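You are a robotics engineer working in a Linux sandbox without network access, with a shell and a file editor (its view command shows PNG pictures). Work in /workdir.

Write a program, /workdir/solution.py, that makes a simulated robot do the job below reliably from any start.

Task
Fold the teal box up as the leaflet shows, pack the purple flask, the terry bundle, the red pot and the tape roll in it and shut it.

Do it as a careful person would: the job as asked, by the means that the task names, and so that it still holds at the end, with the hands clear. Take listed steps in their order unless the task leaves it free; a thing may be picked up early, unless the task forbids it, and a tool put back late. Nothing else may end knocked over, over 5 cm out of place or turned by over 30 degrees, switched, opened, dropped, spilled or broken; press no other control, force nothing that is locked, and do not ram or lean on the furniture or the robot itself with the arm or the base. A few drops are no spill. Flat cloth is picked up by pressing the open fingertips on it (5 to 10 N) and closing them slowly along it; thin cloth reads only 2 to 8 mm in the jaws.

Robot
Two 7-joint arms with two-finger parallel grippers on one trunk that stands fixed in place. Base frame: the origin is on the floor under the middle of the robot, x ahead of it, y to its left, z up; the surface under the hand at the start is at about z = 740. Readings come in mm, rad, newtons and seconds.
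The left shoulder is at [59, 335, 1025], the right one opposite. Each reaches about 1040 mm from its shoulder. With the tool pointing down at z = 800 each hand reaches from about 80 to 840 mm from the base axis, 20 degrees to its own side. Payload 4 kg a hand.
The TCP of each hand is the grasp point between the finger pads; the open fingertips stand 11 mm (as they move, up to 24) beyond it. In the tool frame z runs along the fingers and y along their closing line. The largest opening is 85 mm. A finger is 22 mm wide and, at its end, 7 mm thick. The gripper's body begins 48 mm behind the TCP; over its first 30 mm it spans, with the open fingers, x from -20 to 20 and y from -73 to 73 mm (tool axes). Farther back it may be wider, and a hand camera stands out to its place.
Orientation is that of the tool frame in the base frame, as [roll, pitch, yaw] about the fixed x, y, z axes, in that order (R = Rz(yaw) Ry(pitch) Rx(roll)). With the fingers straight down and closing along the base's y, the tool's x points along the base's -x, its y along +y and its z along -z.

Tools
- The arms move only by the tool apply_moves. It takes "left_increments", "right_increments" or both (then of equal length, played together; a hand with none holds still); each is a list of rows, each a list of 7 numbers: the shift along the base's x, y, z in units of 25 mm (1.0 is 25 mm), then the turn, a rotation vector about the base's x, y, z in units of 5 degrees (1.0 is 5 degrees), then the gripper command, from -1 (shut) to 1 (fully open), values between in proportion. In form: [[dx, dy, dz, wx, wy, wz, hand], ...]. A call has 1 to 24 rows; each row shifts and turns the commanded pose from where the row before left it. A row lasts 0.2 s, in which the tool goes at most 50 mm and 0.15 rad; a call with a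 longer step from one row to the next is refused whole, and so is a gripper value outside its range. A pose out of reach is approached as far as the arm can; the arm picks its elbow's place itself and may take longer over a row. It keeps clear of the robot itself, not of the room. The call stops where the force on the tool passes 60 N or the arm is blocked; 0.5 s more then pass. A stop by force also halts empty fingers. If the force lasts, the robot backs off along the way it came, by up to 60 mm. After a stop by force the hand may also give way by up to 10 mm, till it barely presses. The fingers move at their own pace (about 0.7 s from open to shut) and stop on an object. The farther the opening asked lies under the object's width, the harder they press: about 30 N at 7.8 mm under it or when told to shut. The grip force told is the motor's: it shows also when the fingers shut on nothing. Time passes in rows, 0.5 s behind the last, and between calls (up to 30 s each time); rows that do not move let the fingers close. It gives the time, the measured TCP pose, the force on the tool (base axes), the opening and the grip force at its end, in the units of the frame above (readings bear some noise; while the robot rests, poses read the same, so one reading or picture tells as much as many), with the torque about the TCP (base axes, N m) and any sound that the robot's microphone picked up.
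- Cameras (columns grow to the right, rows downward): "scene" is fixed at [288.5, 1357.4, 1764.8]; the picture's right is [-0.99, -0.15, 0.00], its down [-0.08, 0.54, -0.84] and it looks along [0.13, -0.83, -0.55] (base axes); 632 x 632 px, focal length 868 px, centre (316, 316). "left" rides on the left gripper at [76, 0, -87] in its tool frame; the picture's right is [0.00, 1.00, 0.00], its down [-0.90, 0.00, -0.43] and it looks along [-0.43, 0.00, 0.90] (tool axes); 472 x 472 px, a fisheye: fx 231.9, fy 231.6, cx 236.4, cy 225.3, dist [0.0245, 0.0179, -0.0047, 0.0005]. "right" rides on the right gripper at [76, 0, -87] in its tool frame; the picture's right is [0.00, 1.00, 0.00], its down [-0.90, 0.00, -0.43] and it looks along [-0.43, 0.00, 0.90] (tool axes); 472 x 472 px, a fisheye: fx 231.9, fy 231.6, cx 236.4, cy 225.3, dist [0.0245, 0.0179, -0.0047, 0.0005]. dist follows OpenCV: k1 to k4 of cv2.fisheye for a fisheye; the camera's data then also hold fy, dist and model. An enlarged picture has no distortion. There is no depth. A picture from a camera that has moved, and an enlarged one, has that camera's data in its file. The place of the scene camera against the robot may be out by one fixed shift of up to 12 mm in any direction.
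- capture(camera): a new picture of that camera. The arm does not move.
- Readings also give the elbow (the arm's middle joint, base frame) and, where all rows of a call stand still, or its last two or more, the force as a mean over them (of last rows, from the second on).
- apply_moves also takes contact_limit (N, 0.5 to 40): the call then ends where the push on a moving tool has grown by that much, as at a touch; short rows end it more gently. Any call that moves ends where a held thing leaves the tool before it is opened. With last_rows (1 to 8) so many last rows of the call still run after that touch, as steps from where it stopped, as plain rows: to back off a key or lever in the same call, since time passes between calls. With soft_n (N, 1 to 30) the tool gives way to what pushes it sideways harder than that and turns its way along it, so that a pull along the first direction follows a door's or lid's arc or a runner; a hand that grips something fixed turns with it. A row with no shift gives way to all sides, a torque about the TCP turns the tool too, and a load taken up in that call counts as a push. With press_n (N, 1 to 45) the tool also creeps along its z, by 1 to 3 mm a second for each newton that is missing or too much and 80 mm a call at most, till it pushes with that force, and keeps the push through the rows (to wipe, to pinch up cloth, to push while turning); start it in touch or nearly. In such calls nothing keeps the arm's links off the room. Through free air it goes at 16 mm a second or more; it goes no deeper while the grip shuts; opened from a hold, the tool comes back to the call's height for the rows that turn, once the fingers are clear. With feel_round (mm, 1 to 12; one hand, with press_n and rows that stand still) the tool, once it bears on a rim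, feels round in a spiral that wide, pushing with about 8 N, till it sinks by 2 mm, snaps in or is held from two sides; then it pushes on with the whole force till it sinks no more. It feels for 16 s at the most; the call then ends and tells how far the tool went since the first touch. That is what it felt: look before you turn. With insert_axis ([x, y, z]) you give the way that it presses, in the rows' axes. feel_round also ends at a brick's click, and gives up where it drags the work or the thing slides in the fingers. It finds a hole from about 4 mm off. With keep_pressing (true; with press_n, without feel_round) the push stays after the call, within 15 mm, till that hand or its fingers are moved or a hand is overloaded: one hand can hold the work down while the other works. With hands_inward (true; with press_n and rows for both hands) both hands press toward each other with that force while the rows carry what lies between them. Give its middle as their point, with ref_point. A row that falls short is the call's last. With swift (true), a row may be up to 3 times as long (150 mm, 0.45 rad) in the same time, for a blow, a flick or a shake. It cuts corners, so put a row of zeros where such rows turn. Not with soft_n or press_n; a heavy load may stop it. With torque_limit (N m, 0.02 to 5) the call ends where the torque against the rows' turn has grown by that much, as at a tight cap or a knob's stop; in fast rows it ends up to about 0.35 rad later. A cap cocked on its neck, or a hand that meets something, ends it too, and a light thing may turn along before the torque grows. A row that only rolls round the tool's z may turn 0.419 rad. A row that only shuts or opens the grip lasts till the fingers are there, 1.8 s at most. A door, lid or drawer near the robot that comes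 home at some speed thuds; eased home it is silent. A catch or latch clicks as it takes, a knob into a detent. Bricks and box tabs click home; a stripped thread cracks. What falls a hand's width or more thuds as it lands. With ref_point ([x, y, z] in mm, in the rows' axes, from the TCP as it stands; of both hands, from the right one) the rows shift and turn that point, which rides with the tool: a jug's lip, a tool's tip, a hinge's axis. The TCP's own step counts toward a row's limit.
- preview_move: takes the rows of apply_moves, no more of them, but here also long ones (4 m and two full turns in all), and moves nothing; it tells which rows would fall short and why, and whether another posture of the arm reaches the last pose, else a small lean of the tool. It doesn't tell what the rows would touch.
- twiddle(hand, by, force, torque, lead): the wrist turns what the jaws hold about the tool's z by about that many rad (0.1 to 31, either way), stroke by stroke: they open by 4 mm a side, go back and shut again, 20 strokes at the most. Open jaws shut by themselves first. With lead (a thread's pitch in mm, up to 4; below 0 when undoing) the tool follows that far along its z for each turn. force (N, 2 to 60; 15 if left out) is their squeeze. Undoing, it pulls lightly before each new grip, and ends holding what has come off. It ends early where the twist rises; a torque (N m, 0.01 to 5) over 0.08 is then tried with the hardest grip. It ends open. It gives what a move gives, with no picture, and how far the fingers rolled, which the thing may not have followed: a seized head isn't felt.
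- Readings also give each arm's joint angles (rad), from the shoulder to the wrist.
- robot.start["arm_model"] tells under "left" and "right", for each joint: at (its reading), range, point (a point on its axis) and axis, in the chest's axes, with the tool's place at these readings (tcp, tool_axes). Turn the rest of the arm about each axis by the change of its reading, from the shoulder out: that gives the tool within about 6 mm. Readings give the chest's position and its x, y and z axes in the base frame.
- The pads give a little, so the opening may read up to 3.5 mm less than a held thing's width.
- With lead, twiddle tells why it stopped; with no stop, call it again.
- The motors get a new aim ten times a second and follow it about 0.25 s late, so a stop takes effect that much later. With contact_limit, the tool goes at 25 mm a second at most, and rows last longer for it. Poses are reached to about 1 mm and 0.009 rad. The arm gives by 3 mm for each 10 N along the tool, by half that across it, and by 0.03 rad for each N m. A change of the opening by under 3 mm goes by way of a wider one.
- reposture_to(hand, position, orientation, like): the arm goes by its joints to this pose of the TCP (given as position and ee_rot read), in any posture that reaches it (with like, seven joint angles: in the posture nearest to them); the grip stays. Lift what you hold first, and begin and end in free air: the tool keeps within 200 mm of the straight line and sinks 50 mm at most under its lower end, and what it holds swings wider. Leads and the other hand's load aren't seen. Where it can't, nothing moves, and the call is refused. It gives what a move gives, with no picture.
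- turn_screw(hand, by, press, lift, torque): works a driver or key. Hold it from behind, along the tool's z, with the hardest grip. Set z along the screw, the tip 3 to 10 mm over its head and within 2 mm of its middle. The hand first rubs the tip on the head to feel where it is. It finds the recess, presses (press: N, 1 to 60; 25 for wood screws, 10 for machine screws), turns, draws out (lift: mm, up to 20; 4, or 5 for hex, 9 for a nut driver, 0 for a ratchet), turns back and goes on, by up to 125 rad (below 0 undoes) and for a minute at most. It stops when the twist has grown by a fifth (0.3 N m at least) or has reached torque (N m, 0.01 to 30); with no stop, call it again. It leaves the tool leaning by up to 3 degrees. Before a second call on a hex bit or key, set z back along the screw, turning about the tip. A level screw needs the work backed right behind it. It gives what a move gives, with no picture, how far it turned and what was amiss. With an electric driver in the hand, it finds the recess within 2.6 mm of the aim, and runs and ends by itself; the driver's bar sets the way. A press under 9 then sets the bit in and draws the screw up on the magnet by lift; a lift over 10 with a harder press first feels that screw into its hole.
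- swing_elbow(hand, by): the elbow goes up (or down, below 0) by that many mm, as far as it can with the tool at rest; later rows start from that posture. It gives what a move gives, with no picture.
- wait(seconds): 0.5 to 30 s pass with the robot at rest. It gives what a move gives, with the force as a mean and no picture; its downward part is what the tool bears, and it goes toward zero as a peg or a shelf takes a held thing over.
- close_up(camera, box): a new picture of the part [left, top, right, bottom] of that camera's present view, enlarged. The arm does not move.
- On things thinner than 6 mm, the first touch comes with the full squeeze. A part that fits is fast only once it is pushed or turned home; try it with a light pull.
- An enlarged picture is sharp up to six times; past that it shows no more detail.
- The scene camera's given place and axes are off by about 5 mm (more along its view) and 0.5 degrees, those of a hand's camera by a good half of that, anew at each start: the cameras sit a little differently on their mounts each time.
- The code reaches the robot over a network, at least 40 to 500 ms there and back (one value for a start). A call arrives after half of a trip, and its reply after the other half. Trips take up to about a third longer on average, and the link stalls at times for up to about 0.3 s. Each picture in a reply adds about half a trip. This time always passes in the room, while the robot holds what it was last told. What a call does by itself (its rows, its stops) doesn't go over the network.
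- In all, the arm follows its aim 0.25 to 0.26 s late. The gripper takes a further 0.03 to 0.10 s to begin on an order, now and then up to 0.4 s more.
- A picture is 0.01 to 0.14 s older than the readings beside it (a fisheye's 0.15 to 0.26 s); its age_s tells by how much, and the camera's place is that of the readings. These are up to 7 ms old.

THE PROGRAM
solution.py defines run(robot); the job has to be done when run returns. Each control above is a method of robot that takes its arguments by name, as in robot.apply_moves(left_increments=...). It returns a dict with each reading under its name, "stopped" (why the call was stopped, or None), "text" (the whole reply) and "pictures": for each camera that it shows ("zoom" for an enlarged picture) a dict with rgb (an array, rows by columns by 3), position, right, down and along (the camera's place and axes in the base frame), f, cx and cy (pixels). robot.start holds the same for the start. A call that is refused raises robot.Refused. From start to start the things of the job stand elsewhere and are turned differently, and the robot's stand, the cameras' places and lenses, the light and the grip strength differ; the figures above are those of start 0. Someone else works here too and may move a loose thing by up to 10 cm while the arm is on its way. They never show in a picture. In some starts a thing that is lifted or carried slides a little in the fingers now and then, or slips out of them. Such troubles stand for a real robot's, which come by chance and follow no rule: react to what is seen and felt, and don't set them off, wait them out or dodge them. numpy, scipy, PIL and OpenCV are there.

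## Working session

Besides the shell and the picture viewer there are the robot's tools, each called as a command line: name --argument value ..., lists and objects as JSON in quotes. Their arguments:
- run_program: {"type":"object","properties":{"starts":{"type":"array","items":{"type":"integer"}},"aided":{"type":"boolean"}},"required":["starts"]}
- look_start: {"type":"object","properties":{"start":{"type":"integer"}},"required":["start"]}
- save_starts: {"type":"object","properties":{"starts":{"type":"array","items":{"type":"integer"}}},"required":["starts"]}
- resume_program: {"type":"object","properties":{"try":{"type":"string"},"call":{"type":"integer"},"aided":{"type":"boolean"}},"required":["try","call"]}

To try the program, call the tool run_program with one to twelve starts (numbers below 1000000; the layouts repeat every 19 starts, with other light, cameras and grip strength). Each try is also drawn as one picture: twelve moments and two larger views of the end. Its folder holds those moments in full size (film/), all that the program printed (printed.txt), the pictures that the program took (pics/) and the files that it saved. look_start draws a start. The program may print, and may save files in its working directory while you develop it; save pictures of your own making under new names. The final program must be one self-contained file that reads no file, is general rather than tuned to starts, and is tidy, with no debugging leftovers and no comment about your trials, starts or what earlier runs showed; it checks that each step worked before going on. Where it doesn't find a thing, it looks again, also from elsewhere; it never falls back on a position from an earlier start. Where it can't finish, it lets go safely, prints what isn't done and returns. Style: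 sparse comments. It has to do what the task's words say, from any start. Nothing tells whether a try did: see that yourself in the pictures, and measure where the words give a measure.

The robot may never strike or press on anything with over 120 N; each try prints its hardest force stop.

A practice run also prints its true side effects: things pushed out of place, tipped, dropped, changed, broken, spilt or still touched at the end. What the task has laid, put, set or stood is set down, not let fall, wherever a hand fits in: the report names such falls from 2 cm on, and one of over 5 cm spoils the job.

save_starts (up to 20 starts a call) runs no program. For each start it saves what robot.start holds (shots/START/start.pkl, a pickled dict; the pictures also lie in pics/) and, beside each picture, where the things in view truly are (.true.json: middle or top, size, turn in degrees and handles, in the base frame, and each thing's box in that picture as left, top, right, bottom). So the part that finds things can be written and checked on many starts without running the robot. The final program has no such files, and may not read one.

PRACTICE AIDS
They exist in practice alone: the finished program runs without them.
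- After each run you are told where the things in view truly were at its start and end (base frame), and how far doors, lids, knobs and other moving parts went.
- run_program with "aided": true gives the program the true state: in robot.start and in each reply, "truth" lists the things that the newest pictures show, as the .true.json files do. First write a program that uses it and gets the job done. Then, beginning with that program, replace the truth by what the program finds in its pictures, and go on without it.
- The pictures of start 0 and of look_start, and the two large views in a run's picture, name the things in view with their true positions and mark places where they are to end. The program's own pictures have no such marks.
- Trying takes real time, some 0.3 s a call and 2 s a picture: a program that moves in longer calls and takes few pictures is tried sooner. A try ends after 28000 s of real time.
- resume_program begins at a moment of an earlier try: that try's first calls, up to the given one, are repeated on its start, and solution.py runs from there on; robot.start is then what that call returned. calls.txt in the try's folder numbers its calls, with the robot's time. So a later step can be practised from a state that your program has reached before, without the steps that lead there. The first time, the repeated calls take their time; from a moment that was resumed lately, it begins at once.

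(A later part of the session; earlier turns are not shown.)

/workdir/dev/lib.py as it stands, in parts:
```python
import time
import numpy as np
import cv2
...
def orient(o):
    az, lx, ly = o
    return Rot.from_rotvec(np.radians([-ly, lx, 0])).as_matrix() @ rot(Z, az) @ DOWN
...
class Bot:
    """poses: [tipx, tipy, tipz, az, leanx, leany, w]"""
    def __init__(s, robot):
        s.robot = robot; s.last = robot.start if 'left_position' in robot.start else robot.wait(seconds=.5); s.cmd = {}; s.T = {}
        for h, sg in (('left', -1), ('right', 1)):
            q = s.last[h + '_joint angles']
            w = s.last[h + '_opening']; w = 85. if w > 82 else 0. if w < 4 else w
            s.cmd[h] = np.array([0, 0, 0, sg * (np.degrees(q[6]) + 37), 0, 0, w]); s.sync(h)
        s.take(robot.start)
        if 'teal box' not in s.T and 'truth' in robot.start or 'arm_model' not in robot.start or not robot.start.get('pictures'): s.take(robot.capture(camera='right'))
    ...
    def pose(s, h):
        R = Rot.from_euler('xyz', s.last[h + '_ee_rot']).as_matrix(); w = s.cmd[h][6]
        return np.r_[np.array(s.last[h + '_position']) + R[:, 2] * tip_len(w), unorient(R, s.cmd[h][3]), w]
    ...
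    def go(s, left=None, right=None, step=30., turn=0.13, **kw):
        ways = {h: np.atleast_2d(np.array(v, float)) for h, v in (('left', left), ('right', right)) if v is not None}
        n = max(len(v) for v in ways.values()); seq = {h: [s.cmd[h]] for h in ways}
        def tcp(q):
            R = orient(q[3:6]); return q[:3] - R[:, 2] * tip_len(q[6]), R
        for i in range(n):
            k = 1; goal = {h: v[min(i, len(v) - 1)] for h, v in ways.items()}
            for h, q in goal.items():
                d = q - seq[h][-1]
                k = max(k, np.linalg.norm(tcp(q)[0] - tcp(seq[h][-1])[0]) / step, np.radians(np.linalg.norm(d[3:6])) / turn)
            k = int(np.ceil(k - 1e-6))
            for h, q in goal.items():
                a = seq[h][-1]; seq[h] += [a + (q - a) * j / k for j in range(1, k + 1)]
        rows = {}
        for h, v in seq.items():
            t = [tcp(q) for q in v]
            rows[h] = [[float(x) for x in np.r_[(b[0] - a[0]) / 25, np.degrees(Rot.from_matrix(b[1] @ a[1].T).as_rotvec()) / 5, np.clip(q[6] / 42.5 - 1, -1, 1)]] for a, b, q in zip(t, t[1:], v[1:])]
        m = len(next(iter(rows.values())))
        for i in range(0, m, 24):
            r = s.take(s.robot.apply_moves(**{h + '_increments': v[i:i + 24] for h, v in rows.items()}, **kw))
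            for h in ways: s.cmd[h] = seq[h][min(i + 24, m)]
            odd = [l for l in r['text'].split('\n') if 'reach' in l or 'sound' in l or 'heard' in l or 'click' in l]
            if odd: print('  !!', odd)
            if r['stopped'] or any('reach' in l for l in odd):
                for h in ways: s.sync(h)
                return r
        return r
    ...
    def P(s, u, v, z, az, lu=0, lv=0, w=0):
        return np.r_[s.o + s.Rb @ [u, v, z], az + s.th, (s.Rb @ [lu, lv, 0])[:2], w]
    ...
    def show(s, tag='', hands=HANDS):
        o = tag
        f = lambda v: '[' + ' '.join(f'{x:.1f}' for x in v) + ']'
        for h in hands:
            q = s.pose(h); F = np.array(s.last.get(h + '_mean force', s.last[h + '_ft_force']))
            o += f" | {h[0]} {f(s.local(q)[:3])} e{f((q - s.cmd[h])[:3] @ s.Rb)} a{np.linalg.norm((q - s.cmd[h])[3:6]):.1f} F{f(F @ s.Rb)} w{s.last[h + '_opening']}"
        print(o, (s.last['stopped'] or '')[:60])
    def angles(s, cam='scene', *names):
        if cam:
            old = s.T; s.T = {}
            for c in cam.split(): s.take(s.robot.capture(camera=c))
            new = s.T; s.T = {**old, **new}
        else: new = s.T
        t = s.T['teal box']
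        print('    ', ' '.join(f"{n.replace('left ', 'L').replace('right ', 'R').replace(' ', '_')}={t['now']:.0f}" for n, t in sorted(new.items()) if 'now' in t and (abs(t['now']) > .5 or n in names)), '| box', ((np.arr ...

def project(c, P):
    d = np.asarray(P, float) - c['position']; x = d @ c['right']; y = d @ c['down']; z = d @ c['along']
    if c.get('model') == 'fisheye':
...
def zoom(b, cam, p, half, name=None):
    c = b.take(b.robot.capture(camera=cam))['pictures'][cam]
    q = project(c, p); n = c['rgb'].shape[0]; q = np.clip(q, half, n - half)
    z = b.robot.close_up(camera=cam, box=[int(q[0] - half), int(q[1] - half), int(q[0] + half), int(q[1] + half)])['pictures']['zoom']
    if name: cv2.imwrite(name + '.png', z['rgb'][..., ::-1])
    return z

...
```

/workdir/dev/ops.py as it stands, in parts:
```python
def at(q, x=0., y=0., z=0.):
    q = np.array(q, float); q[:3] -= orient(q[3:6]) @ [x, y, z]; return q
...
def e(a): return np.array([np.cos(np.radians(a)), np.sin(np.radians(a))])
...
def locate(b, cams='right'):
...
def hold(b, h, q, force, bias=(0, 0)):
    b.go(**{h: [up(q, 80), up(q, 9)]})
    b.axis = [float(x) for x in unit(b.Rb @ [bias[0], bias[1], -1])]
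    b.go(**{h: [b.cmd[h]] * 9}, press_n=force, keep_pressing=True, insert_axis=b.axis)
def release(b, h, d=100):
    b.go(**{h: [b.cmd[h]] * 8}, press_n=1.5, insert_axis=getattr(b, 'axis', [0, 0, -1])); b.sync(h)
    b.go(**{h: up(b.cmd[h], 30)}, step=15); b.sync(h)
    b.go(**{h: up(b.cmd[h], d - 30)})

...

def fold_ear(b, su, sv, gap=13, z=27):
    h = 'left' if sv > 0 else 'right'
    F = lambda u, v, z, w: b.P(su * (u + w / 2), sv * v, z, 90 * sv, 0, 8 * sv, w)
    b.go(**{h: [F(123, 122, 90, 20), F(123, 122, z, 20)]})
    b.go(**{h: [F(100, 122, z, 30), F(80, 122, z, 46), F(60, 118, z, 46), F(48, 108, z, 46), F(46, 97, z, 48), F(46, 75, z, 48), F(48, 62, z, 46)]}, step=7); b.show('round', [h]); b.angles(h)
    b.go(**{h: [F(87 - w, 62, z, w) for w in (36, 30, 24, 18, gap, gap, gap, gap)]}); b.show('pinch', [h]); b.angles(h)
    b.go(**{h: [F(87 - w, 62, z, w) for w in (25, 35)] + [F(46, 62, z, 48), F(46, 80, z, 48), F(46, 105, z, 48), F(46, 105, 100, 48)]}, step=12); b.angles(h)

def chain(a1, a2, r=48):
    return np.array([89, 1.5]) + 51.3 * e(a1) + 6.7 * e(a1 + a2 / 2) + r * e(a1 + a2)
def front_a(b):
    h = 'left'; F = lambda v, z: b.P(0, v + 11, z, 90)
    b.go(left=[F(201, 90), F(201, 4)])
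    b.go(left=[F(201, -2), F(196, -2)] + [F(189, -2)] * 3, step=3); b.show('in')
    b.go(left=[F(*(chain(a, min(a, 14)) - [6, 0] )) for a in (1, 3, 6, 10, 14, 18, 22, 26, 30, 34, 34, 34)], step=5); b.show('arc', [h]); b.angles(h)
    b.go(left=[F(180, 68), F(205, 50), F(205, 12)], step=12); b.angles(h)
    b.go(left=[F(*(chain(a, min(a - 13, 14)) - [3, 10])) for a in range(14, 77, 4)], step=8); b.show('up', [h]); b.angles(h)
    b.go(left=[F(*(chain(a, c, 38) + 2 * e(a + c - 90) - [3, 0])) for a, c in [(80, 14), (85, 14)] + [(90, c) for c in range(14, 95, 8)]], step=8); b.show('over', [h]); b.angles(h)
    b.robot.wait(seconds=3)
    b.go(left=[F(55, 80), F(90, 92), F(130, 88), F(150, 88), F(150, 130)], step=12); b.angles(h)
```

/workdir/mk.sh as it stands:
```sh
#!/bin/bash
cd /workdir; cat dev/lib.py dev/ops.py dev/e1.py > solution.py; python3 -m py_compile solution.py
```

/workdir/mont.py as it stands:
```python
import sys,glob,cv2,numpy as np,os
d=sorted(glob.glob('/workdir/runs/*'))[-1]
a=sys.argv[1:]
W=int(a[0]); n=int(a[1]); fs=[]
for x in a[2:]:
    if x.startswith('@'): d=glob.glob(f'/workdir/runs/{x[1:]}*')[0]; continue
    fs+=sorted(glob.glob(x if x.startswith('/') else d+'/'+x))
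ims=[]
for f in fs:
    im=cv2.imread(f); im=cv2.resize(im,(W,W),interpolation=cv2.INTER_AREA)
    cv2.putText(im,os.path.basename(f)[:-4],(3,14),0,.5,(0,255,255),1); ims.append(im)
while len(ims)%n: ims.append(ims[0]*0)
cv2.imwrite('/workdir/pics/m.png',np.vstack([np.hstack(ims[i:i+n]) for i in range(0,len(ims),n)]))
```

```bash
cd /workdir; python3 - <<'E'
import re
s=open('dev/ops.py').read()
a=s.index('def fold_ear'); b=s.index('def chain')
s=s[:a]+'''def fold_ear(b, su, sv, gap=13, z=11):
    h = 'left' if sv > 0 else 'right'
    F = lambda u, v, z, w: b.P(su * (u + w / 2), sv * v, z, 90 * sv, 0, 8 * sv, w)
    b.go(**{h: [F(125, 141, 90, 10), F(125, 141, z, 10)]})
    b.go(**{h: [F(99, 141, z, 20), F(76, 136, z, 30), F(76, 136, z, 30)]}, step=7); b.show('start', [h]); b.angles(h)
    b.go(**{h: [F(60, 120, z, 46), F(50, 102, z, 54), F(44, 90, z, 54), F(44, 75, z + 5, 54), F(48, 62, z + 10, 50)]}, step=7); b.show('round', [h]); b.angles(h)
    z += 14
    b.go(**{h: [F(87 - w, 62, z, w) for w in (36, 30, 24, 18, gap, gap, gap, gap)]}); b.show('pinch', [h]); b.angles(h)
    b.go(**{h: [F(87 - w, 62, z, w) for w in (25, 35)] + [F(44, 62, z, 52), F(44, 80, z, 52), F(44, 105, z, 52), F(44, 105, 100, 52)]}, step=12); b.angles(h)

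'''+s[b:]
open('dev/ops.py','w').write(s)
s=open('dev/lib.py').read()
s=s.replace("            odd = [l for","            LOG.append({'cmd': {h: s.cmd[h].copy() for h in ways}, 'pose': {h: s.pose(h) for h in ways}, 'kw': kw, 'r': {k: v for k, v in r.items() if k not in ('pictures', 'truth')}}); pickle.dump(LOG, open('log.pkl', 'wb'))\n            odd = [l for")
s=s.replace("import time\n","import time, pickle\nLOG = []\n")
s=s.replace("(t['yaw'] - s.th) % 360 - 180, t['tilt'])","round((t['yaw'] - s.th) % 360 - 180), t['tilt'])")
s=s.replace("if 'now' in t and (abs(t['now']) > .5 or n in names))","if 'now' in t and (abs(t['now'] - s.seen.get(n, 0)) > 1.5 or n in names))")
s=s.replace("t['tilt'])\n\ndef project","t['tilt'])\n        s.seen.update({n: t['now'] for n, t in new.items() if 'now' in t and abs(t['now'] - s.seen.get(n, 0)) > 1.5})\n\ndef project")
s=s.replace("s.cmd = {}; s.T = {}","s.cmd = {}; s.T = {}; s.seen = {}")
open('dev/lib.py','w').write(s)
E
cat > dev/e1.py <<'E'
def run(robot):
    b = Bot(robot); P = b.P; locate(b); b.axis = [-.24, 0, -.97]; print(b.cmd)
    b.go(right=P(-140, -140, 120, 180)); b.go(right=P(-140, -140, 120, -90, 0, -8, 20))
    fold_ear(b, -1, -1); fold_ear(b, 1, -1)
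    release(b, 'left'); b.go(left=P(0, 160, 130, 90, 0, 10, 20)); locate(b, 'left right')
    hold(b, 'right', P(0, -35, 3, -90, 0, -15), 25, (0, .2))
    fold_ear(b, -1, 1, 14); fold_ear(b, 1, 1, 14); locate(b, 'left')
    front_a(b)
E
./mk.sh
```

```text
(no output)
```

resume_program --try "017_start2" --call 37 --aided true

```text
start 2: the program ran to its end; ended at 218 s after 62 calls; force stops 0; side effects: kit box is still touched; picture: runs/018_start2/film.png
truly, at the start (base frame, mm): teal box middle [505.0, -83.0, 741.0], turned -179.0 degrees; purple flask middle [478.0, 158.0, 753.0], turned -169.0 degrees; teal box inside top [505.0, -85.0, 743.0], turned -179.0 degrees; terry bundle middle [628.0, 272.0, 754.0], turned 25.0 degrees; red pot middle [348.0, 116.0, 752.0], turned -64.0 degrees; tape roll middle [466.0, 253.0, 749.0], turned 114.0 degrees; teal box inner wall middle [500.0, 89.0, 741.0], turned to -0.0 degrees (shut 90.0, open 0.0); teal box right side middle [395.0, -86.0, 741.0], turned to 0.0 degrees (shut 90.0, open 0.0); teal box right back ear middle [398.0, -200.0, 741.0], turned to 0.0 degrees (shut 90.0, open 0.0); teal box back wall middle [508.0, -198.0, 741.0], turned to -0.0 degrees (shut 90.0, open 0.0); teal box wall top middle [501.0, 61.0, 741.0], turned to -0.0 degrees (shut 90.0, open 0.0); teal box front wall middle [502.0, 32.0, 741.0], turned to -0.0 degrees (shut 90.0, open 0.0); teal box right front ear middle [392.0, 29.0, 741.0], turned to -0.0 degrees (shut 90.0, open 0.0); teal box left side middle [614.0, -80.0, 741.0], turned to 0.0 degrees (shut 90.0, open 0.0); teal box right lid wing middle [411.0, -313.0, 741.0], turned to 0.0 degrees (shut 90.0, open 0.0); teal box left front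 ear middle [611.0, 35.0, 741.0], turned to -0.0 degrees (shut 90.0, open 0.0)
truly, at the end (base frame, mm): teal box middle [509.0, -84.0, 741.0], turned -179.0 degrees; purple flask middle [478.0, 158.0, 753.0], turned -169.0 degrees; terry bundle middle [628.0, 272.0, 754.0], turned 25.0 degrees; red pot middle [364.0, 86.0, 752.0], turned -64.0 degrees; tape roll middle [466.0, 253.0, 749.0], turned 114.0 degrees; teal box right back ear middle [451.0, -172.0, 771.0], turned to 89.1 degrees (shut 90.0, open 0.0); teal box left back ear middle [570.0, -170.0, 771.0], turned to 87.7 degrees (shut 90.0, open 0.0); teal box back wall middle [512.0, -199.0, 742.0], turned to 0.2 degrees (shut 90.0, open 0.0); teal box left side middle [597.0, -82.0, 767.0], turned to 81.4 degrees (shut 90.0, open 0.0); teal box right side middle [421.0, -86.0, 767.0], turned to 81.0 degrees (shut 90.0, open 0.0); teal box inner wall middle [505.0, 86.0, 757.0], turned to -1.5 degrees (shut 90.0, open 0.0); teal box right front ear middle [448.0, 0.0, 771.0], turned to 90.2 degrees (shut 90.0, open 0.0); teal box left front ear middle [566.0, 3.0, 771.0], turned to 88.7 degrees (shut 90.0, open 0.0); teal box wall top middle [506.0, 59.0, 750.0], turned to 8.0 degrees (shut 90.0, open 0.0); teal box front wall middle [506.0, 30.0, 745.0], turned to 8.2 degrees (shut 90.0, open 0.0); teal box lid middle [514.0, -308.0, 742.0], turned to -0.2 degrees (shut 90.0, open 0.0)
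truly, parts that move: teal box inner wall turns from 90 (shut) to 0 (open) degrees: -0 at the start, -1.5 to 13.6 on the way, -1.5 at the end; teal box right side turns from 90 (shut) to 0 (open) degrees: 0 at the start, 0 to 139.3 on the way, 81 at the end; teal box right back ear turns from 90 (shut) to 0 (open) degrees: 0 at the start, -9.8 to 166.6 on the way, 89.1 at the end; teal box back wall turns from 90 (shut) to 0 (open) degrees: -0 at the start, -0 to 0.2 on the way, 0.2 at the end; teal box wall top turns from 90 (shut) to 0 (open) degrees: -0 at the start, -0 to 19.1 on the way, 8 at the end; teal box front wall turns from 90 (shut) to 0 (open) degrees: -0 at the start, -0 to 27 on the way, 8.2 at the end; teal box right front ear turns from 90 (shut) to 0 (open) degrees: -0 at the start, -9.8 to 166.6 on the way, 90.2 at the end; teal box left side turns from 90 (shut) to 0 (open) degrees: 0 at the start, 0 to 139.8 on the way, 81.4 at the end
307,   0.        ]), 'right': array([ 3.87752292e+02, -4.50394627e+01,  8.50183298e+02,  1.81065372e+02,
        1.12875130e-01,  9.33670544e-02,  0.00000000e+00])}
start | r [-91.5 -136.4 11.5] e[-0.5 -0.4 0.5] a0.2 F[-1.2 0.0 0.8] w29.6 
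     Lside=83 Rback_ear=27 Rside=88 | box [-0.  0.  1.] 0 0
round | r [-72.7 -62.3 21.2] e[0.3 -0.3 0.2] a0.2 F[0.8 -0.2 -0.2] w50.4 
     Rback_ear=131 Rside=77 | box [-0.  0.  1.] 0 0
pinch | r [-80.9 -62.3 25.0] e[-0.4 -0.3 0.0] a0.2 F[0.0 -0.6 0.2] w11.7 
     Rback_ear=167 Rside=88 | box [-0.  0.  1.] 0 0
     Rback_ear=89 Rside=81 | box [-0.  0.  1.] 0 0
start | r [91.2 -136.0 11.7] e[0.2 0.0 0.7] a0.4 F[0.4 -0.0 0.2] w30.3 
     Lback_ear=28 Lside=88 | box [-0.  0.  1.] 0 0
round | r [71.6 -62.0 21.4] e[-1.4 -0.0 0.4] a0.1 F[0.2 -0.8 -0.1] w49.9 
     Lback_ear=131 Lside=77 | box [-0.  0.  1.] 0 0
pinch | r [79.9 -62.3 25.1] e[-0.6 -0.3 0.1] a0.2 F[-0.3 0.1 0.4] w13.5 
     Lback_ear=164 Lside=88 | box [-0.  0.  1.] 0 0
     Lback_ear=88 Lside=82 | box [-0.  0.  1.] 0 0
  box [506.8 -85.9] 1.0 t 152.1
start | l [-91.4 135.2 11.3] e[-0.4 -0.8 0.3] a0.2 F[-1.1 0.0 0.2] w30.2 
     Rfront_ear=28 Rside=88 | box [1. 1. 1.] 0 0
round | l [-73.7 61.3 22.1] e[-0.7 -0.7 1.1] a0.2 F[1.1 0.9 0.7] w49.5 
     Rfront_ear=134 Rside=77 | box [1. 1. 1.] 0 0
pinch | l [-80.4 61.9 25.5] e[-0.4 -0.1 0.5] a0.2 F[-0.2 -0.3 0.0] w12.5 
     Rfront_ear=166 Rside=87 | box [1. 1. 1.] 0 0
     Rfront_ear=90 Rside=81 | box [1. 1. 1.] 0 0
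start | l [91.6 135.2 10.9] e[0.6 -0.8 -0.1] a0.3 F[1.6 -0.1 -1.1] w29.6 
     Lfront_ear=30 Lside=88 | box [1. 2. 1.] 0 0
round | l [73.1 61.2 20.6] e[0.1 -0.8 -0.4] a0.3 F[0.4 0.4 0.5] w50.0 
     Lfront_ear=133 Lside=78 | box [1. 2. 1.] 0 0
pinch | l [80.5 61.2 25.3] e[0.5 -0.8 0.3] a0.3 F[1.0 -0.1 1.0] w11.8 
     Lfront_ear=167 Lside=92 | box [1. 2. 1.] 0 0
     Lfront_ear=89 Lside=81 | box [1. 2. 1.] 0 0
  box [508.2 -84.2] 1.0 t 188.1
in | l [0.5 206.8 -0.2] e[0.5 6.8 1.8] a0.6 F[-0.6 11.5 5.7] w0.0 | r [0.4 -33.9 5.0] e[1.9 2.8 -7.0] a0.4 F[-3.9 -4.0 24.2] w0.0 
arc | l [-0.4 175.9 70.0] e[-0.4 2.2 -0.3] a0.2 F[1.1 4.4 1.9] w0.0 
     front_wall=27 inner_wall=14 wall_top=19 | box [1. 0. 1.] 0 0
     front_wall=6 inner_wall=-1 wall_top=4 | box [1. 0. 1.] 0 0
up | l [-1.4 112.2 95.5] e[-1.4 -1.7 0.1] a0.1 F[-0.3 0.6 -0.6] w0.0 
     front_wall=8 wall_top=8 | box [1. 0. 1.] 0 0
over | l [-1.7 52.2 56.2] e[-1.7 -1.9 -0.5] a0.1 F[0.2 -0.6 -1.0] w0.0 
      | box [1. 0. 1.] 0 0
      | box [1. 0. 1.] 0 0
```

```bash
cd /workdir; tail -16 runs/018_start2/calls.txt | awk '{printf "%s; ", $0}'; python3 - <<'E'
s=open('dev/ops.py').read()
a=s.index('def front_a')
s=s[:a]+'''def front_a(b):
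    h = 'left'; F = lambda v, z: b.P(0, v + 11, z, 90)
    b.go(left=[F(201, 90), F(201, 4)])
    b.go(left=[F(201, -2), F(196, -2)] + [F(189, -2)] * 2 + [F(*(chain(a, min(a, 14)) - [6, 1] )) for a in (1, 3, 6, 10, 14, 18, 22, 26, 30, 34)], step=5)
    b.go(left=[F(140, 73), F(115, 82), F(115, 82)], step=6); b.show('up', [h]); b.angles(h)
    b.go(left=[F(*(chain(a, c, 38) + 2 * e(a + c - 90) - [3, 0])) for a, c in [(75, 20), (85, 20)] + [(90, c) for c in range(22, 105, 8)]] + [F(50, 48)] * 2, step=8); b.show('over', [h]); b.angles(h)
    b.robot.wait(seconds=3)
    b.go(left=[F(55, 70), F(75, 82), F(100, 85), F(135, 80), F(160, 80), F(160, 130)], step=12); b.angles(h)
def front_b(b):
    h = 'left'; F = lambda v, z, w, l=12: at(b.P(0, v, z, 0, 0, l, w), 0, w / 2 * np.sign(orient([0, 0, 0])[1, 1]) * -1)
    b.go(left=[F(165, 130, 40), F(165, 70, 40)])
    b.go(left=[F(130, 72, 50), F(100, 76, 60), F(70, 76, 66), F(56, 66, 70), F(52, 54, 70), F(52, 54, 70)], step=8); b.show('flat', [h]); b.angles(h)
    b.go(left=[F(52, 42, 66, 8), F(54, 32, 56, 4), F(58, 26, 44, 2), F(58, 26, 44, 2)], step=5); b.show('down', [h]); b.angles(h)
    b.go(left=[F(91 - w, z, w, 0) for w, z in ((30, 22), (24, 18), (18, 16), (18, 16), (18, 16))]); b.show('near', [h]); b.angles(h)
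    b.go(left=[F(86, 16, 0, 0)] * 5); b.show('pinch', [h]); b.angles(h); print(b.last['text'])
    b.go(left=[F(86 - 15, 16, 30, 0)] * 4); b.angles(h)
E=0
'''.replace('E=0\n','')
open('dev/ops.py','w').write(s)
E
cat > dev/e1.py <<'E'
def run(robot):
    b = Bot(robot); P = b.P; locate(b, 'left'); b.axis = [0, .2, -.98]
    front_a(b); front_b(b)
E
./mk.sh
```

```text
84 188.1 s apply_moves; 85 188.2 s capture; 86 188.3 s capture; 87 190.7 s apply_moves; 88 193.1 s apply_moves; 89 198.5 s apply_moves; 90 198.6 s capture; 91 201.2 s apply_moves; 92 201.3 s capture; 93 206.3 s apply_moves; 94 206.4 s capture; 95 210.2 s apply_moves; 96 210.3 s capture; 97 214.0 s wait; 98 218.0 s apply_moves; 99 218.1 s capture; 
```

resume_program --try "018_start2" --call 86 --aided true

```text
start 2: the program ran to its end; ended at 228 s after 22 calls; force stops 0; side effects: kit box is still touched; picture: runs/019_start2/film.png
truly, at the start (base frame, mm): teal box middle [505.0, -83.0, 741.0], turned -179.0 degrees; purple flask middle [478.0, 158.0, 753.0], turned -169.0 degrees; teal box inside top [505.0, -85.0, 743.0], turned -179.0 degrees; terry bundle middle [628.0, 272.0, 754.0], turned 25.0 degrees; red pot middle [348.0, 116.0, 752.0], turned -64.0 degrees; tape roll middle [466.0, 253.0, 749.0], turned 114.0 degrees; teal box inner wall middle [500.0, 89.0, 741.0], turned to -0.0 degrees (shut 90.0, open 0.0); teal box right side middle [395.0, -86.0, 741.0], turned to 0.0 degrees (shut 90.0, open 0.0); teal box right back ear middle [398.0, -200.0, 741.0], turned to 0.0 degrees (shut 90.0, open 0.0); teal box back wall middle [508.0, -198.0, 741.0], turned to -0.0 degrees (shut 90.0, open 0.0); teal box wall top middle [501.0, 61.0, 741.0],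 turned to -0.0 degrees (shut 90.0, open 0.0); teal box front wall middle [502.0, 32.0, 741.0], turned to -0.0 degrees (shut 90.0, open 0.0); teal box right front ear middle [392.0, 29.0, 741.0], turned to -0.0 degrees (shut 90.0, open 0.0); teal box left side middle [614.0, -80.0, 741.0], turned to 0.0 degrees (shut 90.0, open 0.0); teal box right lid wing middle [411.0, -313.0, 741.0], turned to 0.0 degrees (shut 90.0, open 0.0); teal box left front ear middle [611.0, 35.0, 741.0], turned to -0.0 degrees (shut 90.0, open 0.0)
truly, at the end (base frame, mm): teal box middle [509.0, -84.0, 741.0], turned -179.0 degrees; purple flask middle [478.0, 158.0, 753.0], turned -169.0 degrees; teal box inside top [509.0, -85.0, 743.0], turned -179.0 degrees; terry bundle middle [628.0, 272.0, 754.0], turned 25.0 degrees; red pot middle [360.0, 86.0, 752.0], turned -66.0 degrees; tape roll middle [466.0, 253.0, 749.0], turned 114.0 degrees; teal box front wall middle [507.0, 31.0, 744.0], turned to 5.2 degrees (shut 90.0, open 0.0); teal box right front ear middle [448.0, 2.0, 771.0], turned to 88.4 degrees (shut 90.0, open 0.0); teal box left front ear middle [566.0, 4.0, 771.0], turned to 89.3 degrees (shut 90.0, open 0.0); teal box wall top middle [506.0, 60.0, 747.0], turned to 5.7 degrees (shut 90.0, open 0.0); teal box right back ear middle [452.0, -171.0, 771.0], turned to 90.1 degrees (shut 90.0, open 0.0); teal box left back ear middle [571.0, -168.0, 771.0], turned to 90.2 degrees (shut 90.0, open 0.0); teal box back wall middle [512.0, -198.0, 742.0], turned to 0.2 degrees (shut 90.0, open 0.0); teal box inner wall middle [505.0, 88.0, 752.0], turned to -1.5 degrees (shut 90.0, open 0.0); teal box right side middle [421.0, -86.0, 767.0], turned to 81.0 degrees (shut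 90.0, open 0.0); teal box left side middle [597.0, -81.0, 767.0], turned to 81.6 degrees (shut 90.0, open 0.0)
truly, parts that move: teal box inner wall turns from 90 (shut) to 0 (open) degrees: -0 at the start, -1.6 to 13.9 on the way, -1.5 at the end; teal box right side turns from 90 (shut) to 0 (open) degrees: 0 at the start, 0 to 87.8 on the way, 81 at the end; teal box right back ear turns from 90 (shut) to 0 (open) degrees: 0 at the start, -0.7 to 165 on the way, 90.1 at the end; teal box back wall turns from 90 (shut) to 0 (open) degrees: -0 at the start, -0 to 0.2 on the way, 0.2 at the end; teal box wall top turns from 90 (shut) to 0 (open) degrees: -0 at the start, -0 to 20.5 on the way, 5.7 at the end; teal box front wall turns from 90 (shut) to 0 (open) degrees: -0 at the start, -0 to 25.1 on the way, 5.2 at the end; teal box right front ear turns from 90 (shut) to 0 (open) degrees: -0 at the start, -0.7 to 164.7 on the way, 88.4 at the end; teal box left side turns from 90 (shut) to 0 (open) degrees: 0 at the start, 0 to 92 on the way, 81.6 at the end
  box [509. -84.] 1.3 t 188.1
up | l [0.6 126.7 80.8] e[0.6 0.7 -1.2] a0.2 F[0.0 0.6 -0.8] w0.0 
     front_wall=5 inner_wall=-2 Lback_ear=90 Lfront_ear=89 Lside=82 Rback_ear=90 Rfront_ear=88 Rside=81 wall_top=6 | box [0. 0. 1.] 0 0
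over | l [0.0 61.4 46.9] e[0.0 0.4 -1.1] a0.2 F[0.6 0.1 -0.1] w0.0 
      | box [0. 0. 1.] 0 0
      | box [0. 0. 1.] 0 0
flat | l [0.1 86.7 46.0] e[0.1 0.5 -0.8] a0.4 F[0.5 0.1 -0.4] w70.4 
      | box [0. 0. 1.] 0 0
down | l [0.1 80.6 24.7] e[0.1 0.6 -0.6] a0.2 F[-0.3 0.1 0.2] w44.2 
      | box [0. 0. 1.] 0 0
near | l [0.4 82.2 15.3] e[0.4 0.2 -0.7] a0.3 F[-0.0 0.2 0.2] w18.3 
      | box [0. 0. 1.] 0 0
pinch | l [0.2 86.3 15.6] e[0.2 0.3 -0.4] a0.4 F[0.2 -0.1 -0.0] w0.0 
      | box [0. 0. 1.] 0 0
t: 226.2
left_position: [507.2, 2.2, 779.8]
left_ee_rot: [-3.138, -0.004, 0.019]
left_ft_force: [0.0, 0.3, 0.1]
left_mean force: [0.22, -0.12, -0.04]
left_torque: [-0.01, 0.04, 0.01]
left_opening: 0.0
left_grasp_force: 28.5
left_joint angles: [0.656, 0.864, 0.042, 1.435, -0.037, 0.845, -0.623]
left_elbow: [317.7, 137.7, 1299.0]
right_position: [509.9, -123.7, 768.0]
right_ee_rot: [-3.135, 0.263, -1.55]
right_ft_force: [-3.6, -3.0, 23.9]
right_mean force: [-2.88, -3.25, 23.68]
right_still pressing with: 25
right_torque: [-0.14, 0.05, -0.04]
right_opening: 0.0
right_grasp_force: 29.8
right_joint angles: [0.363, 0.766, 0.143, 1.789, -0.642, 0.618, -1.279]
right_elbow: [335.7, -229.3, 1326.9]
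left joints allow a turn about the tool's z of: [4.363, -3.142]
chest position: [-0.4, -0.1, 1024.8]
chest axes: [[1.0, 0.0, 0.0005], [0.0, 1.0, 0.0], [-0.0005, 0.0, 1.0]]
      | box [0. 0. 1.] 0 0
```

```bash
cd /workdir; python3 - <<'E'
s=open('dev/ops.py').read()
old="    b.go(left=[F(140, 73), F(115, 82), F(115, 82)], step=6); b.show('up', [h]); b.angles(h)\n"
new='''    b.go(left=[F(*(chain(a, 14) - [1, 0])) for a in (26, 18)] + [F(203, 25), F(203, 1.5)], step=10); b.angles(h)
    b.go(left=[F(188, 1.5)] + [F(*(chain(a, min(a, 20)) - [np.interp(a, [20, 60], [6, 1]), 13])) for a in range(8, 69, 4)] + [F(105, 85)] * 2, step=7); b.show('up', [h]); b.angles(h)
'''
assert old in s
s=s.replace(old,new).replace("; print(b.last['text'])","")
open('dev/ops.py','w').write(s)
E
./mk.sh
```

```text
(no output)
```

resume_program --try "018_start2" --call 86 --aided true

```text
start 2: the program ran to its end; ended at 237 s after 25 calls; force stops 0; side effects: kit box is still touched; kit box inner is still touched; picture: runs/020_start2/film.png
truly, at the start (base frame, mm): teal box middle [505.0, -83.0, 741.0], turned -179.0 degrees; purple flask middle [478.0, 158.0, 753.0], turned -169.0 degrees; teal box inside top [505.0, -85.0, 743.0], turned -179.0 degrees; terry bundle middle [628.0, 272.0, 754.0], turned 25.0 degrees; red pot middle [348.0, 116.0, 752.0], turned -64.0 degrees; tape roll middle [466.0, 253.0, 749.0], turned 114.0 degrees; teal box inner wall middle [500.0, 89.0, 741.0], turned to -0.0 degrees (shut 90.0, open 0.0); teal box right side middle [395.0, -86.0, 741.0], turned to 0.0 degrees (shut 90.0, open 0.0); teal box right back ear middle [398.0, -200.0, 741.0], turned to 0.0 degrees (shut 90.0, open 0.0); teal box back wall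 middle [508.0, -198.0, 741.0], turned to -0.0 degrees (shut 90.0, open 0.0); teal box wall top middle [501.0, 61.0, 741.0], turned to -0.0 degrees (shut 90.0, open 0.0); teal box front wall middle [502.0, 32.0, 741.0], turned to -0.0 degrees (shut 90.0, open 0.0); teal box right front ear middle [392.0, 29.0, 741.0], turned to -0.0 degrees (shut 90.0, open 0.0); teal box left side middle [614.0, -80.0, 741.0], turned to 0.0 degrees (shut 90.0, open 0.0); teal box right lid wing middle [411.0, -313.0, 741.0], turned to 0.0 degrees (shut 90.0, open 0.0); teal box left front ear middle [611.0, 35.0, 741.0], turned to -0.0 degrees (shut 90.0, open 0.0)
truly, at the end (base frame, mm): teal box middle [510.0, -83.0, 741.0], turned -179.0 degrees; purple flask middle [478.0, 158.0, 753.0], turned -169.0 degrees; teal box inside top [510.0, -85.0, 743.0], turned -179.0 degrees; terry bundle middle [628.0, 272.0, 754.0], turned 25.0 degrees; red pot middle [360.0, 86.0, 752.0], turned -66.0 degrees; tape roll middle [466.0, 253.0, 749.0], turned 114.0 degrees; teal box inner wall middle [508.0, -7.0, 773.0], turned to 112.0 degrees (shut 90.0, open 0.0); teal box front wall middle [507.0, 6.0, 767.0], turned to 89.2 degrees (shut 90.0, open 0.0); teal box wall top middle [507.0, 4.0, 795.0], turned to 50.0 degrees (shut 90.0, open 0.0); teal box left front ear middle [563.0, 4.0, 768.0], turned to 89.5 degrees (shut 90.0, open 0.0); teal box right back ear middle [455.0, -170.0, 768.0], turned to 90.1 degrees (shut 90.0, open 0.0); teal box left back ear middle [568.0, -168.0, 768.0], turned to 90.2 degrees (shut 90.0, open 0.0); teal box back wall middle [512.0, -198.0, 742.0], turned to 0.2 degrees (shut 90.0, open 0.0); teal box right side middle [425.0, -86.0, 767.0], turned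 to 87.7 degrees (shut 90.0, open 0.0); teal box left side middle [595.0, -81.0, 767.0], turned to 87.7 degrees (shut 90.0, open 0.0); teal box lid middle [515.0, -308.0, 742.0], turned to -0.2 degrees (shut 90.0, open 0.0)
truly, parts that move: teal box inner wall turns from 90 (shut) to 0 (open) degrees: -0 at the start, -0 to 120.1 on the way, 112 at the end; teal box right side turns from 90 (shut) to 0 (open) degrees: 0 at the start, 0 to 87.8 on the way, 87.7 at the end; teal box right back ear turns from 90 (shut) to 0 (open) degrees: 0 at the start, 0 to 90.1 on the way, 90.1 at the end; teal box back wall turns from 90 (shut) to 0 (open) degrees: -0 at the start, -0 to 0.2 on the way, 0.2 at the end; teal box wall top turns from 90 (shut) to 0 (open) degrees: -0 at the start, -0 to 59.4 on the way, 50 at the end; teal box front wall turns from 90 (shut) to 0 (open) degrees: -0 at the start, -0 to 91.2 on the way, 89.2 at the end; teal box right front ear turns from 90 (shut) to 0 (open) degrees: -0 at the start, -0 to 105.2 on the way, 89.5 at the end; teal box left side turns from 90 (shut) to 0 (open) degrees: 0 at the start, 0 to 87.8 on the way, 87.7 at the end
  box [509. -84.] 1.3 t 188.1
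     front_wall=7 Lback_ear=90 Lfront_ear=89 Lside=82 Rback_ear=90 Rfront_ear=88 Rside=81 wall_top=6 | box [0. 0. 1.] 0 0
up | l [0.4 117.1 85.0] e[0.4 1.1 -0.0] a0.1 F[0.9 1.5 0.7] w0.0 
     front_wall=72 inner_wall=6 wall_top=14 | box [0. 0. 1.] 0 0
over | l [0.9 55.7 56.7] e[0.9 -5.3 8.7] a0.8 F[-2.2 -3.4 15.1] w0.0 
     front_wall=91 inner_wall=40 Lfront_ear=106 Lside=83 Rfront_ear=105 Rside=83 wall_top=52 | box [0. 0. 1.] 0 0
     front_wall=50 inner_wall=20 Lfront_ear=89 Rfront_ear=88 wall_top=28 | box [0. 0. 1.] 0 0
flat | l [1.2 86.4 47.5] e[1.2 0.2 0.8] a0.6 F[-0.2 0.5 2.5] w70.8 
     front_wall=91 inner_wall=37 Lfront_ear=97 Rfront_ear=97 wall_top=55 | box [0. 0. 1.] 0 0
down | l [1.5 74.7 31.4] e[1.5 -5.3 6.2] a1.1 F[-0.3 -3.3 7.8] w46.4 
     front_wall=89 inner_wall=89 Lfront_ear=90 Rfront_ear=90 wall_top=44 | box [0. 0. 1.] 0 0
near | l [1.6 81.5 26.1] e[1.6 -0.5 10.1] a0.6 F[-3.7 4.1 21.8] w19.9 
     inner_wall=109 Lside=86 Rside=86 wall_top=50 | box [0. 0. 1.] 0 0
pinch | l [1.7 86.1 20.4] e[1.7 0.1 4.4] a0.3 F[-0.1 2.5 10.4] w9.4 
     front_wall=90 inner_wall=120 wall_top=59 | box [0. 1. 1.] 0 0
     inner_wall=112 wall_top=50 | box [1. 1. 1.] 0 0
```

```bash
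cd /workdir; tail -3 runs/020_start2/calls.txt; cat > dev/e1.py <<'E'
def run(robot):
    b = Bot(robot); P = b.P; locate(b, 'left'); b.axis = [0, .2, -.98]; h = 'left'
    zoom(b, 'left', P(40, 86, 40, 0)[:3], 80, 'a0')
    for z in (30, 22):
        b.go(left=[P(0, 86, z, 0, 0, 0, 30)] + [P(0, 86, z, 0, 0, 0, 0)] * 5); b.show('pinch', [h]); b.angles(h)
        b.go(left=[P(0, 86, z - 18, 0, 0, 0, 0)] * 3, step=2); b.show('down', [h]); b.angles(h)
        b.go(left=[P(0, 86, z - 8, 0, 0, 0, 30)] * 4); b.angles(h)
    zoom(b, 'left', P(40, 86, 40, 0)[:3], 80, 'a1')
    b.go(left=[P(0, 86, 20, 0, 0, 0, 60)] * 4); b.angles(h)
E
./mk.sh
```

```text
109 234.5 s capture
110 236.6 s apply_moves
111 236.6 s capture
```

resume_program --try "020_start2" --call 111 --aided true

```text
start 2: the program ran to its end; ended at 253 s after 19 calls; force stops 0; side effects: kit box is still touched; kit box inner is still touched; picture: runs/021_start2/film.png
truly, at the start (base frame, mm): teal box middle [505.0, -83.0, 741.0], turned -179.0 degrees; purple flask middle [478.0, 158.0, 753.0], turned -169.0 degrees; teal box inside top [505.0, -85.0, 743.0], turned -179.0 degrees; terry bundle middle [628.0, 272.0, 754.0], turned 25.0 degrees; red pot middle [348.0, 116.0, 752.0], turned -64.0 degrees; tape roll middle [466.0, 253.0, 749.0], turned 114.0 degrees; teal box inner wall middle [500.0, 89.0, 741.0], turned to -0.0 degrees (shut 90.0, open 0.0); teal box right side middle [395.0, -86.0, 741.0], turned to 0.0 degrees (shut 90.0, open 0.0); teal box right back ear middle [398.0, -200.0, 741.0], turned to 0.0 degrees (shut 90.0, open 0.0); teal box back wall middle [508.0, -198.0, 741.0], turned to -0.0 degrees (shut 90.0, open 0.0); teal box wall top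 middle [501.0, 61.0, 741.0], turned to -0.0 degrees (shut 90.0, open 0.0); teal box front wall middle [502.0, 32.0, 741.0], turned to -0.0 degrees (shut 90.0, open 0.0); teal box right front ear middle [392.0, 29.0, 741.0], turned to -0.0 degrees (shut 90.0, open 0.0); teal box left side middle [614.0, -80.0, 741.0], turned to 0.0 degrees (shut 90.0, open 0.0); teal box right lid wing middle [411.0, -313.0, 741.0], turned to 0.0 degrees (shut 90.0, open 0.0); teal box left front ear middle [611.0, 35.0, 741.0], turned to -0.0 degrees (shut 90.0, open 0.0)
truly, at the end (base frame, mm): teal box middle [510.0, -83.0, 741.0], turned -179.0 degrees; purple flask middle [478.0, 158.0, 753.0], turned -169.0 degrees; teal box inside top [510.0, -84.0, 743.0], turned -179.0 degrees; terry bundle middle [628.0, 272.0, 754.0], turned 25.0 degrees; red pot middle [360.0, 86.0, 752.0], turned -66.0 degrees; tape roll middle [466.0, 253.0, 749.0], turned 114.0 degrees; teal box front wall middle [508.0, 8.0, 767.0], turned to 87.1 degrees (shut 90.0, open 0.0); teal box inner wall middle [508.0, -12.0, 778.0], turned to 98.5 degrees (shut 90.0, open 0.0); teal box wall top middle [508.0, 7.0, 795.0], turned to 44.6 degrees (shut 90.0, open 0.0); teal box left front ear middle [564.0, 5.0, 768.0], turned to 89.3 degrees (shut 90.0, open 0.0); teal box right back ear middle [456.0, -170.0, 768.0], turned to 90.0 degrees (shut 90.0, open 0.0); teal box left back ear middle [569.0, -167.0, 768.0], turned to 90.2 degrees (shut 90.0, open 0.0); teal box back wall middle [513.0, -197.0, 742.0], turned to 0.3 degrees (shut 90.0, open 0.0); teal box right side middle [425.0, -85.0, 767.0], turned to 87.5 degrees (shut 90.0, open 0.0); teal box left side middle [595.0, -81.0, 767.0], turned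 to 87.5 degrees (shut 90.0, open 0.0); teal box lid middle [516.0, -307.0, 742.0], turned to -0.3 degrees (shut 90.0, open 0.0)
truly, parts that move: teal box inner wall turns from 90 (shut) to 0 (open) degrees: -0 at the start, -0 to 121.8 on the way, 98.5 at the end; teal box right side turns from 90 (shut) to 0 (open) degrees: 0 at the start, 0 to 88 on the way, 87.5 at the end; teal box right back ear turns from 90 (shut) to 0 (open) degrees: 0 at the start, 0 to 90.1 on the way, 90 at the end; teal box back wall turns from 90 (shut) to 0 (open) degrees: -0 at the start, -0 to 0.3 on the way, 0.3 at the end; teal box wall top turns from 90 (shut) to 0 (open) degrees: -0 at the start, -0 to 59.5 on the way, 44.6 at the end; teal box front wall turns from 90 (shut) to 0 (open) degrees: -0 at the start, -0 to 91.3 on the way, 87.1 at the end; teal box right front ear turns from 90 (shut) to 0 (open) degrees: -0 at the start, -0 to 104.5 on the way, 89.3 at the end; teal box left side turns from 90 (shut) to 0 (open) degrees: 0 at the start, 0 to 88 on the way, 87.5 at the end
  box [509.8 -83.4] 1.5 t 236.3
pinch | l [0.5 86.4 29.1] e[0.5 0.4 -0.9] a0.3 F[-0.5 -2.3 0.0] w9.2 
     front_wall=91 inner_wall=122 Lback_ear=90 Lfront_ear=90 Lside=88 Rback_ear=90 Rfront_ear=90 Rside=88 wall_top=58 | box [0. 0. 1.] -1 0
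down | l [0.6 86.4 28.8] e[0.6 0.4 16.8] a0.1 F[-8.0 5.2 28.8] w9.2 
     inner_wall=120 wall_top=59 | box [0. 0. 1.] -1 0
     front_wall=89 inner_wall=112 wall_top=47 | box [0. 0. 1.] -1 0
pinch | l [0.7 86.5 21.4] e[0.7 0.5 -0.6] a0.3 F[0.4 -1.9 0.3] w9.2 
     inner_wall=122 wall_top=58 | box [0. 0. 1.] -1 0
down | l [0.9 86.5 21.2] e[0.9 0.5 17.2] a0.4 F[-7.5 5.8 28.8] w9.2 
     wall_top=60 | box [0. 0. 1.] -1 0
     inner_wall=115 wall_top=48 | box [0. 0. 1.] -1 0
     front_wall=87 inner_wall=98 wall_top=45 | box [0. 0. 1.] -1 0
```

```bash
cd /workdir; python3 mont.py 600 2 'a?.png'
```

```text
(no output)
```

View /workdir/pics/m.png

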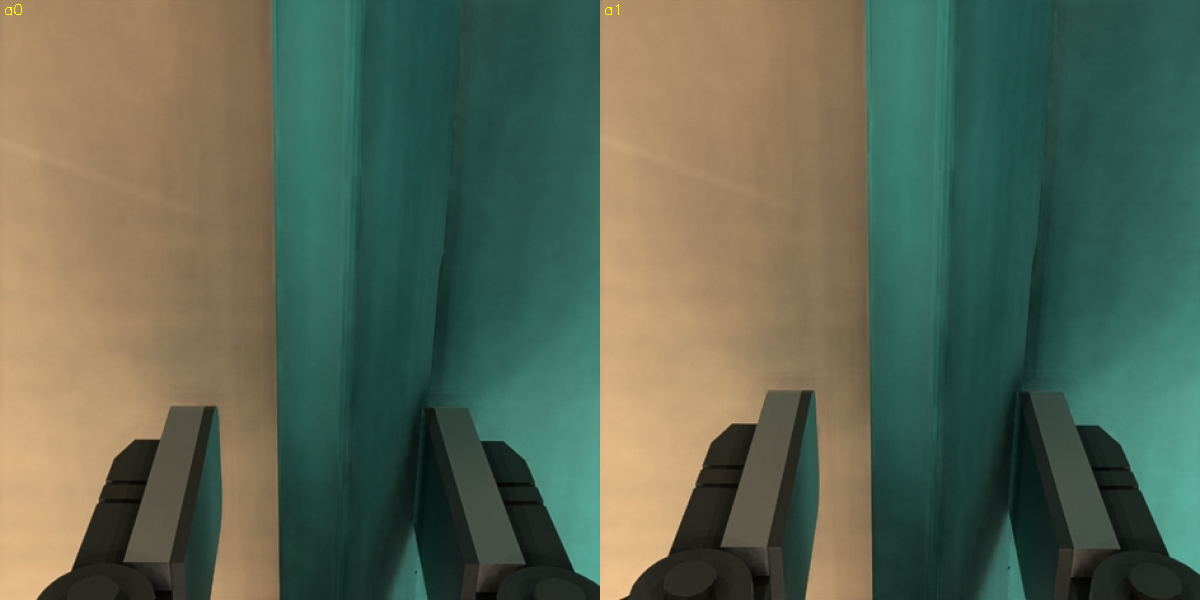

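```bash
cd /workdir; cat > dev/e1.py <<'E'
def run(robot):
    b = Bot(robot); P = b.P; locate(b, 'left'); b.axis = [0, .2, -.98]; h = 'left'
    release(b, 'right', 120)
    b.go(left=[P(55, 80, 24, 0, 10, 0, 36)], step=8)
    b.go(left=[P(55, 84, 24, 0, 10, 0, 14)] * 4); b.angles(h)
    b.go(right=P(-90, 0, 130, -90, -10, 0)); b.go(right=P(-90, 0, 130, 180, -10, 0))
    b.go(right=[P(-50, 85, 100, 180, -10, 0), P(-50, 85, 66, 180, -10, 0)])
    for z in (56, 52, 48, 44, 40):
        b.go(right=[P(-50, 85, z, 180, -10, 0)] * 3, step=2); b.show('press'); b.angles(h)
    b.go(left=[P(55, 86, 24, 0, 10, 0, 0)] * 4); b.show('pinch'); b.angles(h)
    b.go(left=[P(55, 86, 24, 0, 10, 0, 14)] * 4); b.show('loose'); b.angles(h)
    b.go(right=[P(-50, 85, 66, 180, -10, 0), P(-50, 85, 100, 180, -10, 0)], step=8); b.angles(h)
    b.go(left=[P(55, 80, 24, 0, 10, 0, 60)] * 4); b.angles(h)
E
./mk.sh
```

```text
(no output)
```

resume_program --try "020_start2" --call 111 --aided true

```text
start 2: the program ran to its end; ended at 274 s after 29 calls; force stops 0; side effects: kit box roll is still touched; picture: runs/022_start2/film.png
truly, at the start (base frame, mm): teal box middle [505.0, -83.0, 741.0], turned -179.0 degrees; purple flask middle [478.0, 158.0, 753.0], turned -169.0 degrees; teal box inside top [505.0, -85.0, 743.0], turned -179.0 degrees; terry bundle middle [628.0, 272.0, 754.0], turned 25.0 degrees; red pot middle [348.0, 116.0, 752.0], turned -64.0 degrees; tape roll middle [466.0, 253.0, 749.0], turned 114.0 degrees; teal box inner wall middle [500.0, 89.0, 741.0], turned to -0.0 degrees (shut 90.0, open 0.0); teal box right side middle [395.0, -86.0, 741.0], turned to 0.0 degrees (shut 90.0, open 0.0); teal box right back ear middle [398.0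, -200.0, 741.0], turned to 0.0 degrees (shut 90.0, open 0.0); teal box back wall middle [508.0, -198.0, 741.0], turned to -0.0 degrees (shut 90.0, open 0.0); teal box wall top middle [501.0, 61.0, 741.0], turned to -0.0 degrees (shut 90.0, open 0.0); teal box front wall middle [502.0, 32.0, 741.0], turned to -0.0 degrees (shut 90.0, open 0.0); teal box right front ear middle [392.0, 29.0, 741.0], turned to -0.0 degrees (shut 90.0, open 0.0); teal box left side middle [614.0, -80.0, 741.0], turned to 0.0 degrees (shut 90.0, open 0.0); teal box right lid wing middle [411.0, -313.0, 741.0], turned to 0.0 degrees (shut 90.0, open 0.0); teal box left front ear middle [611.0, 35.0, 741.0], turned to -0.0 degrees (shut 90.0, open 0.0)
truly, at the end (base frame, mm): teal box middle [566.0, -90.0, 741.0], turned -180.0 degrees; purple flask middle [478.0, 158.0, 753.0], turned -169.0 degrees; teal box inside top [566.0, -92.0, 743.0], turned -180.0 degrees; terry bundle middle [628.0, 272.0, 754.0], turned 25.0 degrees; red pot middle [360.0, 86.0, 752.0], turned -66.0 degrees; tape roll middle [466.0, 253.0, 749.0], turned 114.0 degrees; teal box inner wall middle [565.0, 3.0, 800.0], turned to 71.7 degrees (shut 90.0, open 0.0); teal box front wall middle [565.0, 13.0, 763.0], turned to 57.7 degrees (shut 90.0, open 0.0); teal box wall top middle [565.0, 26.0, 788.0], turned to 30.5 degrees (shut 90.0, open 0.0); teal box left front ear middle [623.0, -3.0, 770.0], turned to 88.2 degrees (shut 90.0, open 0.0); teal box right front ear middle [507.0, -4.0, 770.0], turned to 88.0 degrees (shut 90.0, open 0.0); teal box left side middle [652.0, -90.0, 767.0], turned to 83.6 degrees (shut 90.0, open 0.0); teal box right side middle [478.0, -90.0, 767.0], turned to 83.3 degrees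 (shut 90.0, open 0.0); teal box left back ear middle [624.0, -176.0, 770.0], turned to 89.8 degrees (shut 90.0, open 0.0); teal box right back ear middle [507.0, -176.0, 770.0], turned to 89.6 degrees (shut 90.0, open 0.0); teal box back wall middle [566.0, -205.0, 741.0], turned to 0.0 degrees (shut 90.0, open 0.0)
truly, parts that move: teal box inner wall turns from 90 (shut) to 0 (open) degrees: -0 at the start, -0 to 121.4 on the way, 71.7 at the end; teal box right side turns from 90 (shut) to 0 (open) degrees: 0 at the start, 0 to 87.8 on the way, 83.3 at the end; teal box right back ear turns from 90 (shut) to 0 (open) degrees: 0 at the start, 0 to 90.1 on the way, 89.6 at the end; teal box back wall turns from 90 (shut) to 0 (open) degrees: -0 at the start, -0.1 to 0.2 on the way, 0 at the end; teal box wall top turns from 90 (shut) to 0 (open) degrees: -0 at the start, -0 to 58 on the way, 30.5 at the end; teal box front wall turns from 90 (shut) to 0 (open) degrees: -0 at the start, -0 to 90.5 on the way, 57.7 at the end; teal box right front ear turns from 90 (shut) to 0 (open) degrees: -0 at the start, -0 to 88 on the way, 88 at the end; teal box left side turns from 90 (shut) to 0 (open) degrees: 0 at the start, 0 to 87.8 on the way, 83.6 at the end
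  box [509.7 -83.5] 1.4 t 236.3
     front_wall=90 inner_wall=119 Lback_ear=90 Lfront_ear=90 Lside=87 Rback_ear=90 Rside=87 wall_top=52 | box [53.  0.  1.] -2 0
press | l [55.5 83.8 23.0] e[0.5 -0.2 -1.0] a0.3 F[-0.4 -0.0 0.3] w13.9 | r [-49.6 85.4 54.9] e[0.4 0.4 -1.1] a0.4 F[-0.2 0.1 0.2] w0.0 
      | box [54.  0.  1.] -2 0
press | l [55.5 83.8 23.0] e[0.5 -0.2 -1.0] a0.3 F[-0.1 0.1 -0.1] w13.9 | r [-49.6 85.2 50.5] e[0.4 0.2 -1.5] a0.4 F[0.1 0.1 0.3] w0.0 
      | box [54.  0.  1.] -2 0
press | l [55.5 83.8 23.0] e[0.5 -0.2 -1.0] a0.3 F[-0.3 0.4 0.1] w13.9 | r [-49.6 85.2 46.8] e[0.4 0.2 -1.2] a0.4 F[0.0 -0.1 -0.1] w0.0 
      | box [54.  0.  1.] -2 0
press | l [55.5 83.8 23.0] e[0.5 -0.2 -1.0] a0.3 F[-0.4 0.2 -0.3] w13.9 | r [-49.3 85.1 43.1] e[0.7 0.1 -0.9] a0.4 F[0.2 -0.0 0.1] w0.0 
      | box [54.  0.  1.] -2 0
press | l [55.5 83.8 23.0] e[0.5 -0.2 -1.0] a0.3 F[-0.4 0.2 -0.2] w13.9 | r [-49.2 85.3 38.7] e[0.8 0.3 -1.3] a0.4 F[-0.1 0.3 -0.1] w0.0 
      | box [54.  0.  1.] -2 0
pinch | l [54.3 85.1 23.4] e[-0.7 -0.9 -0.6] a0.7 F[-0.9 0.1 -0.3] w8.9 | r [-49.2 85.5 38.8] e[0.8 0.5 -1.2] a0.3 F[-0.2 -0.0 -0.2] w0.0 
     inner_wall=121 wall_top=58 | box [55. -1.  2.] -1 0
loose | l [55.3 84.9 23.4] e[0.3 -1.1 -0.6] a0.4 F[0.1 -0.1 -0.2] w15.5 | r [-49.1 85.4 38.8] e[0.9 0.4 -1.2] a0.5 F[-0.0 -0.2 0.2] w0.0 
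     inner_wall=118 wall_top=52 | box [55.  2.  2.] -1 0
      | box [55.  2.  2.] -1 0
     front_wall=58 inner_wall=72 Lside=84 Rside=83 wall_top=30 | box [56. -8.  1.] -1 0
```

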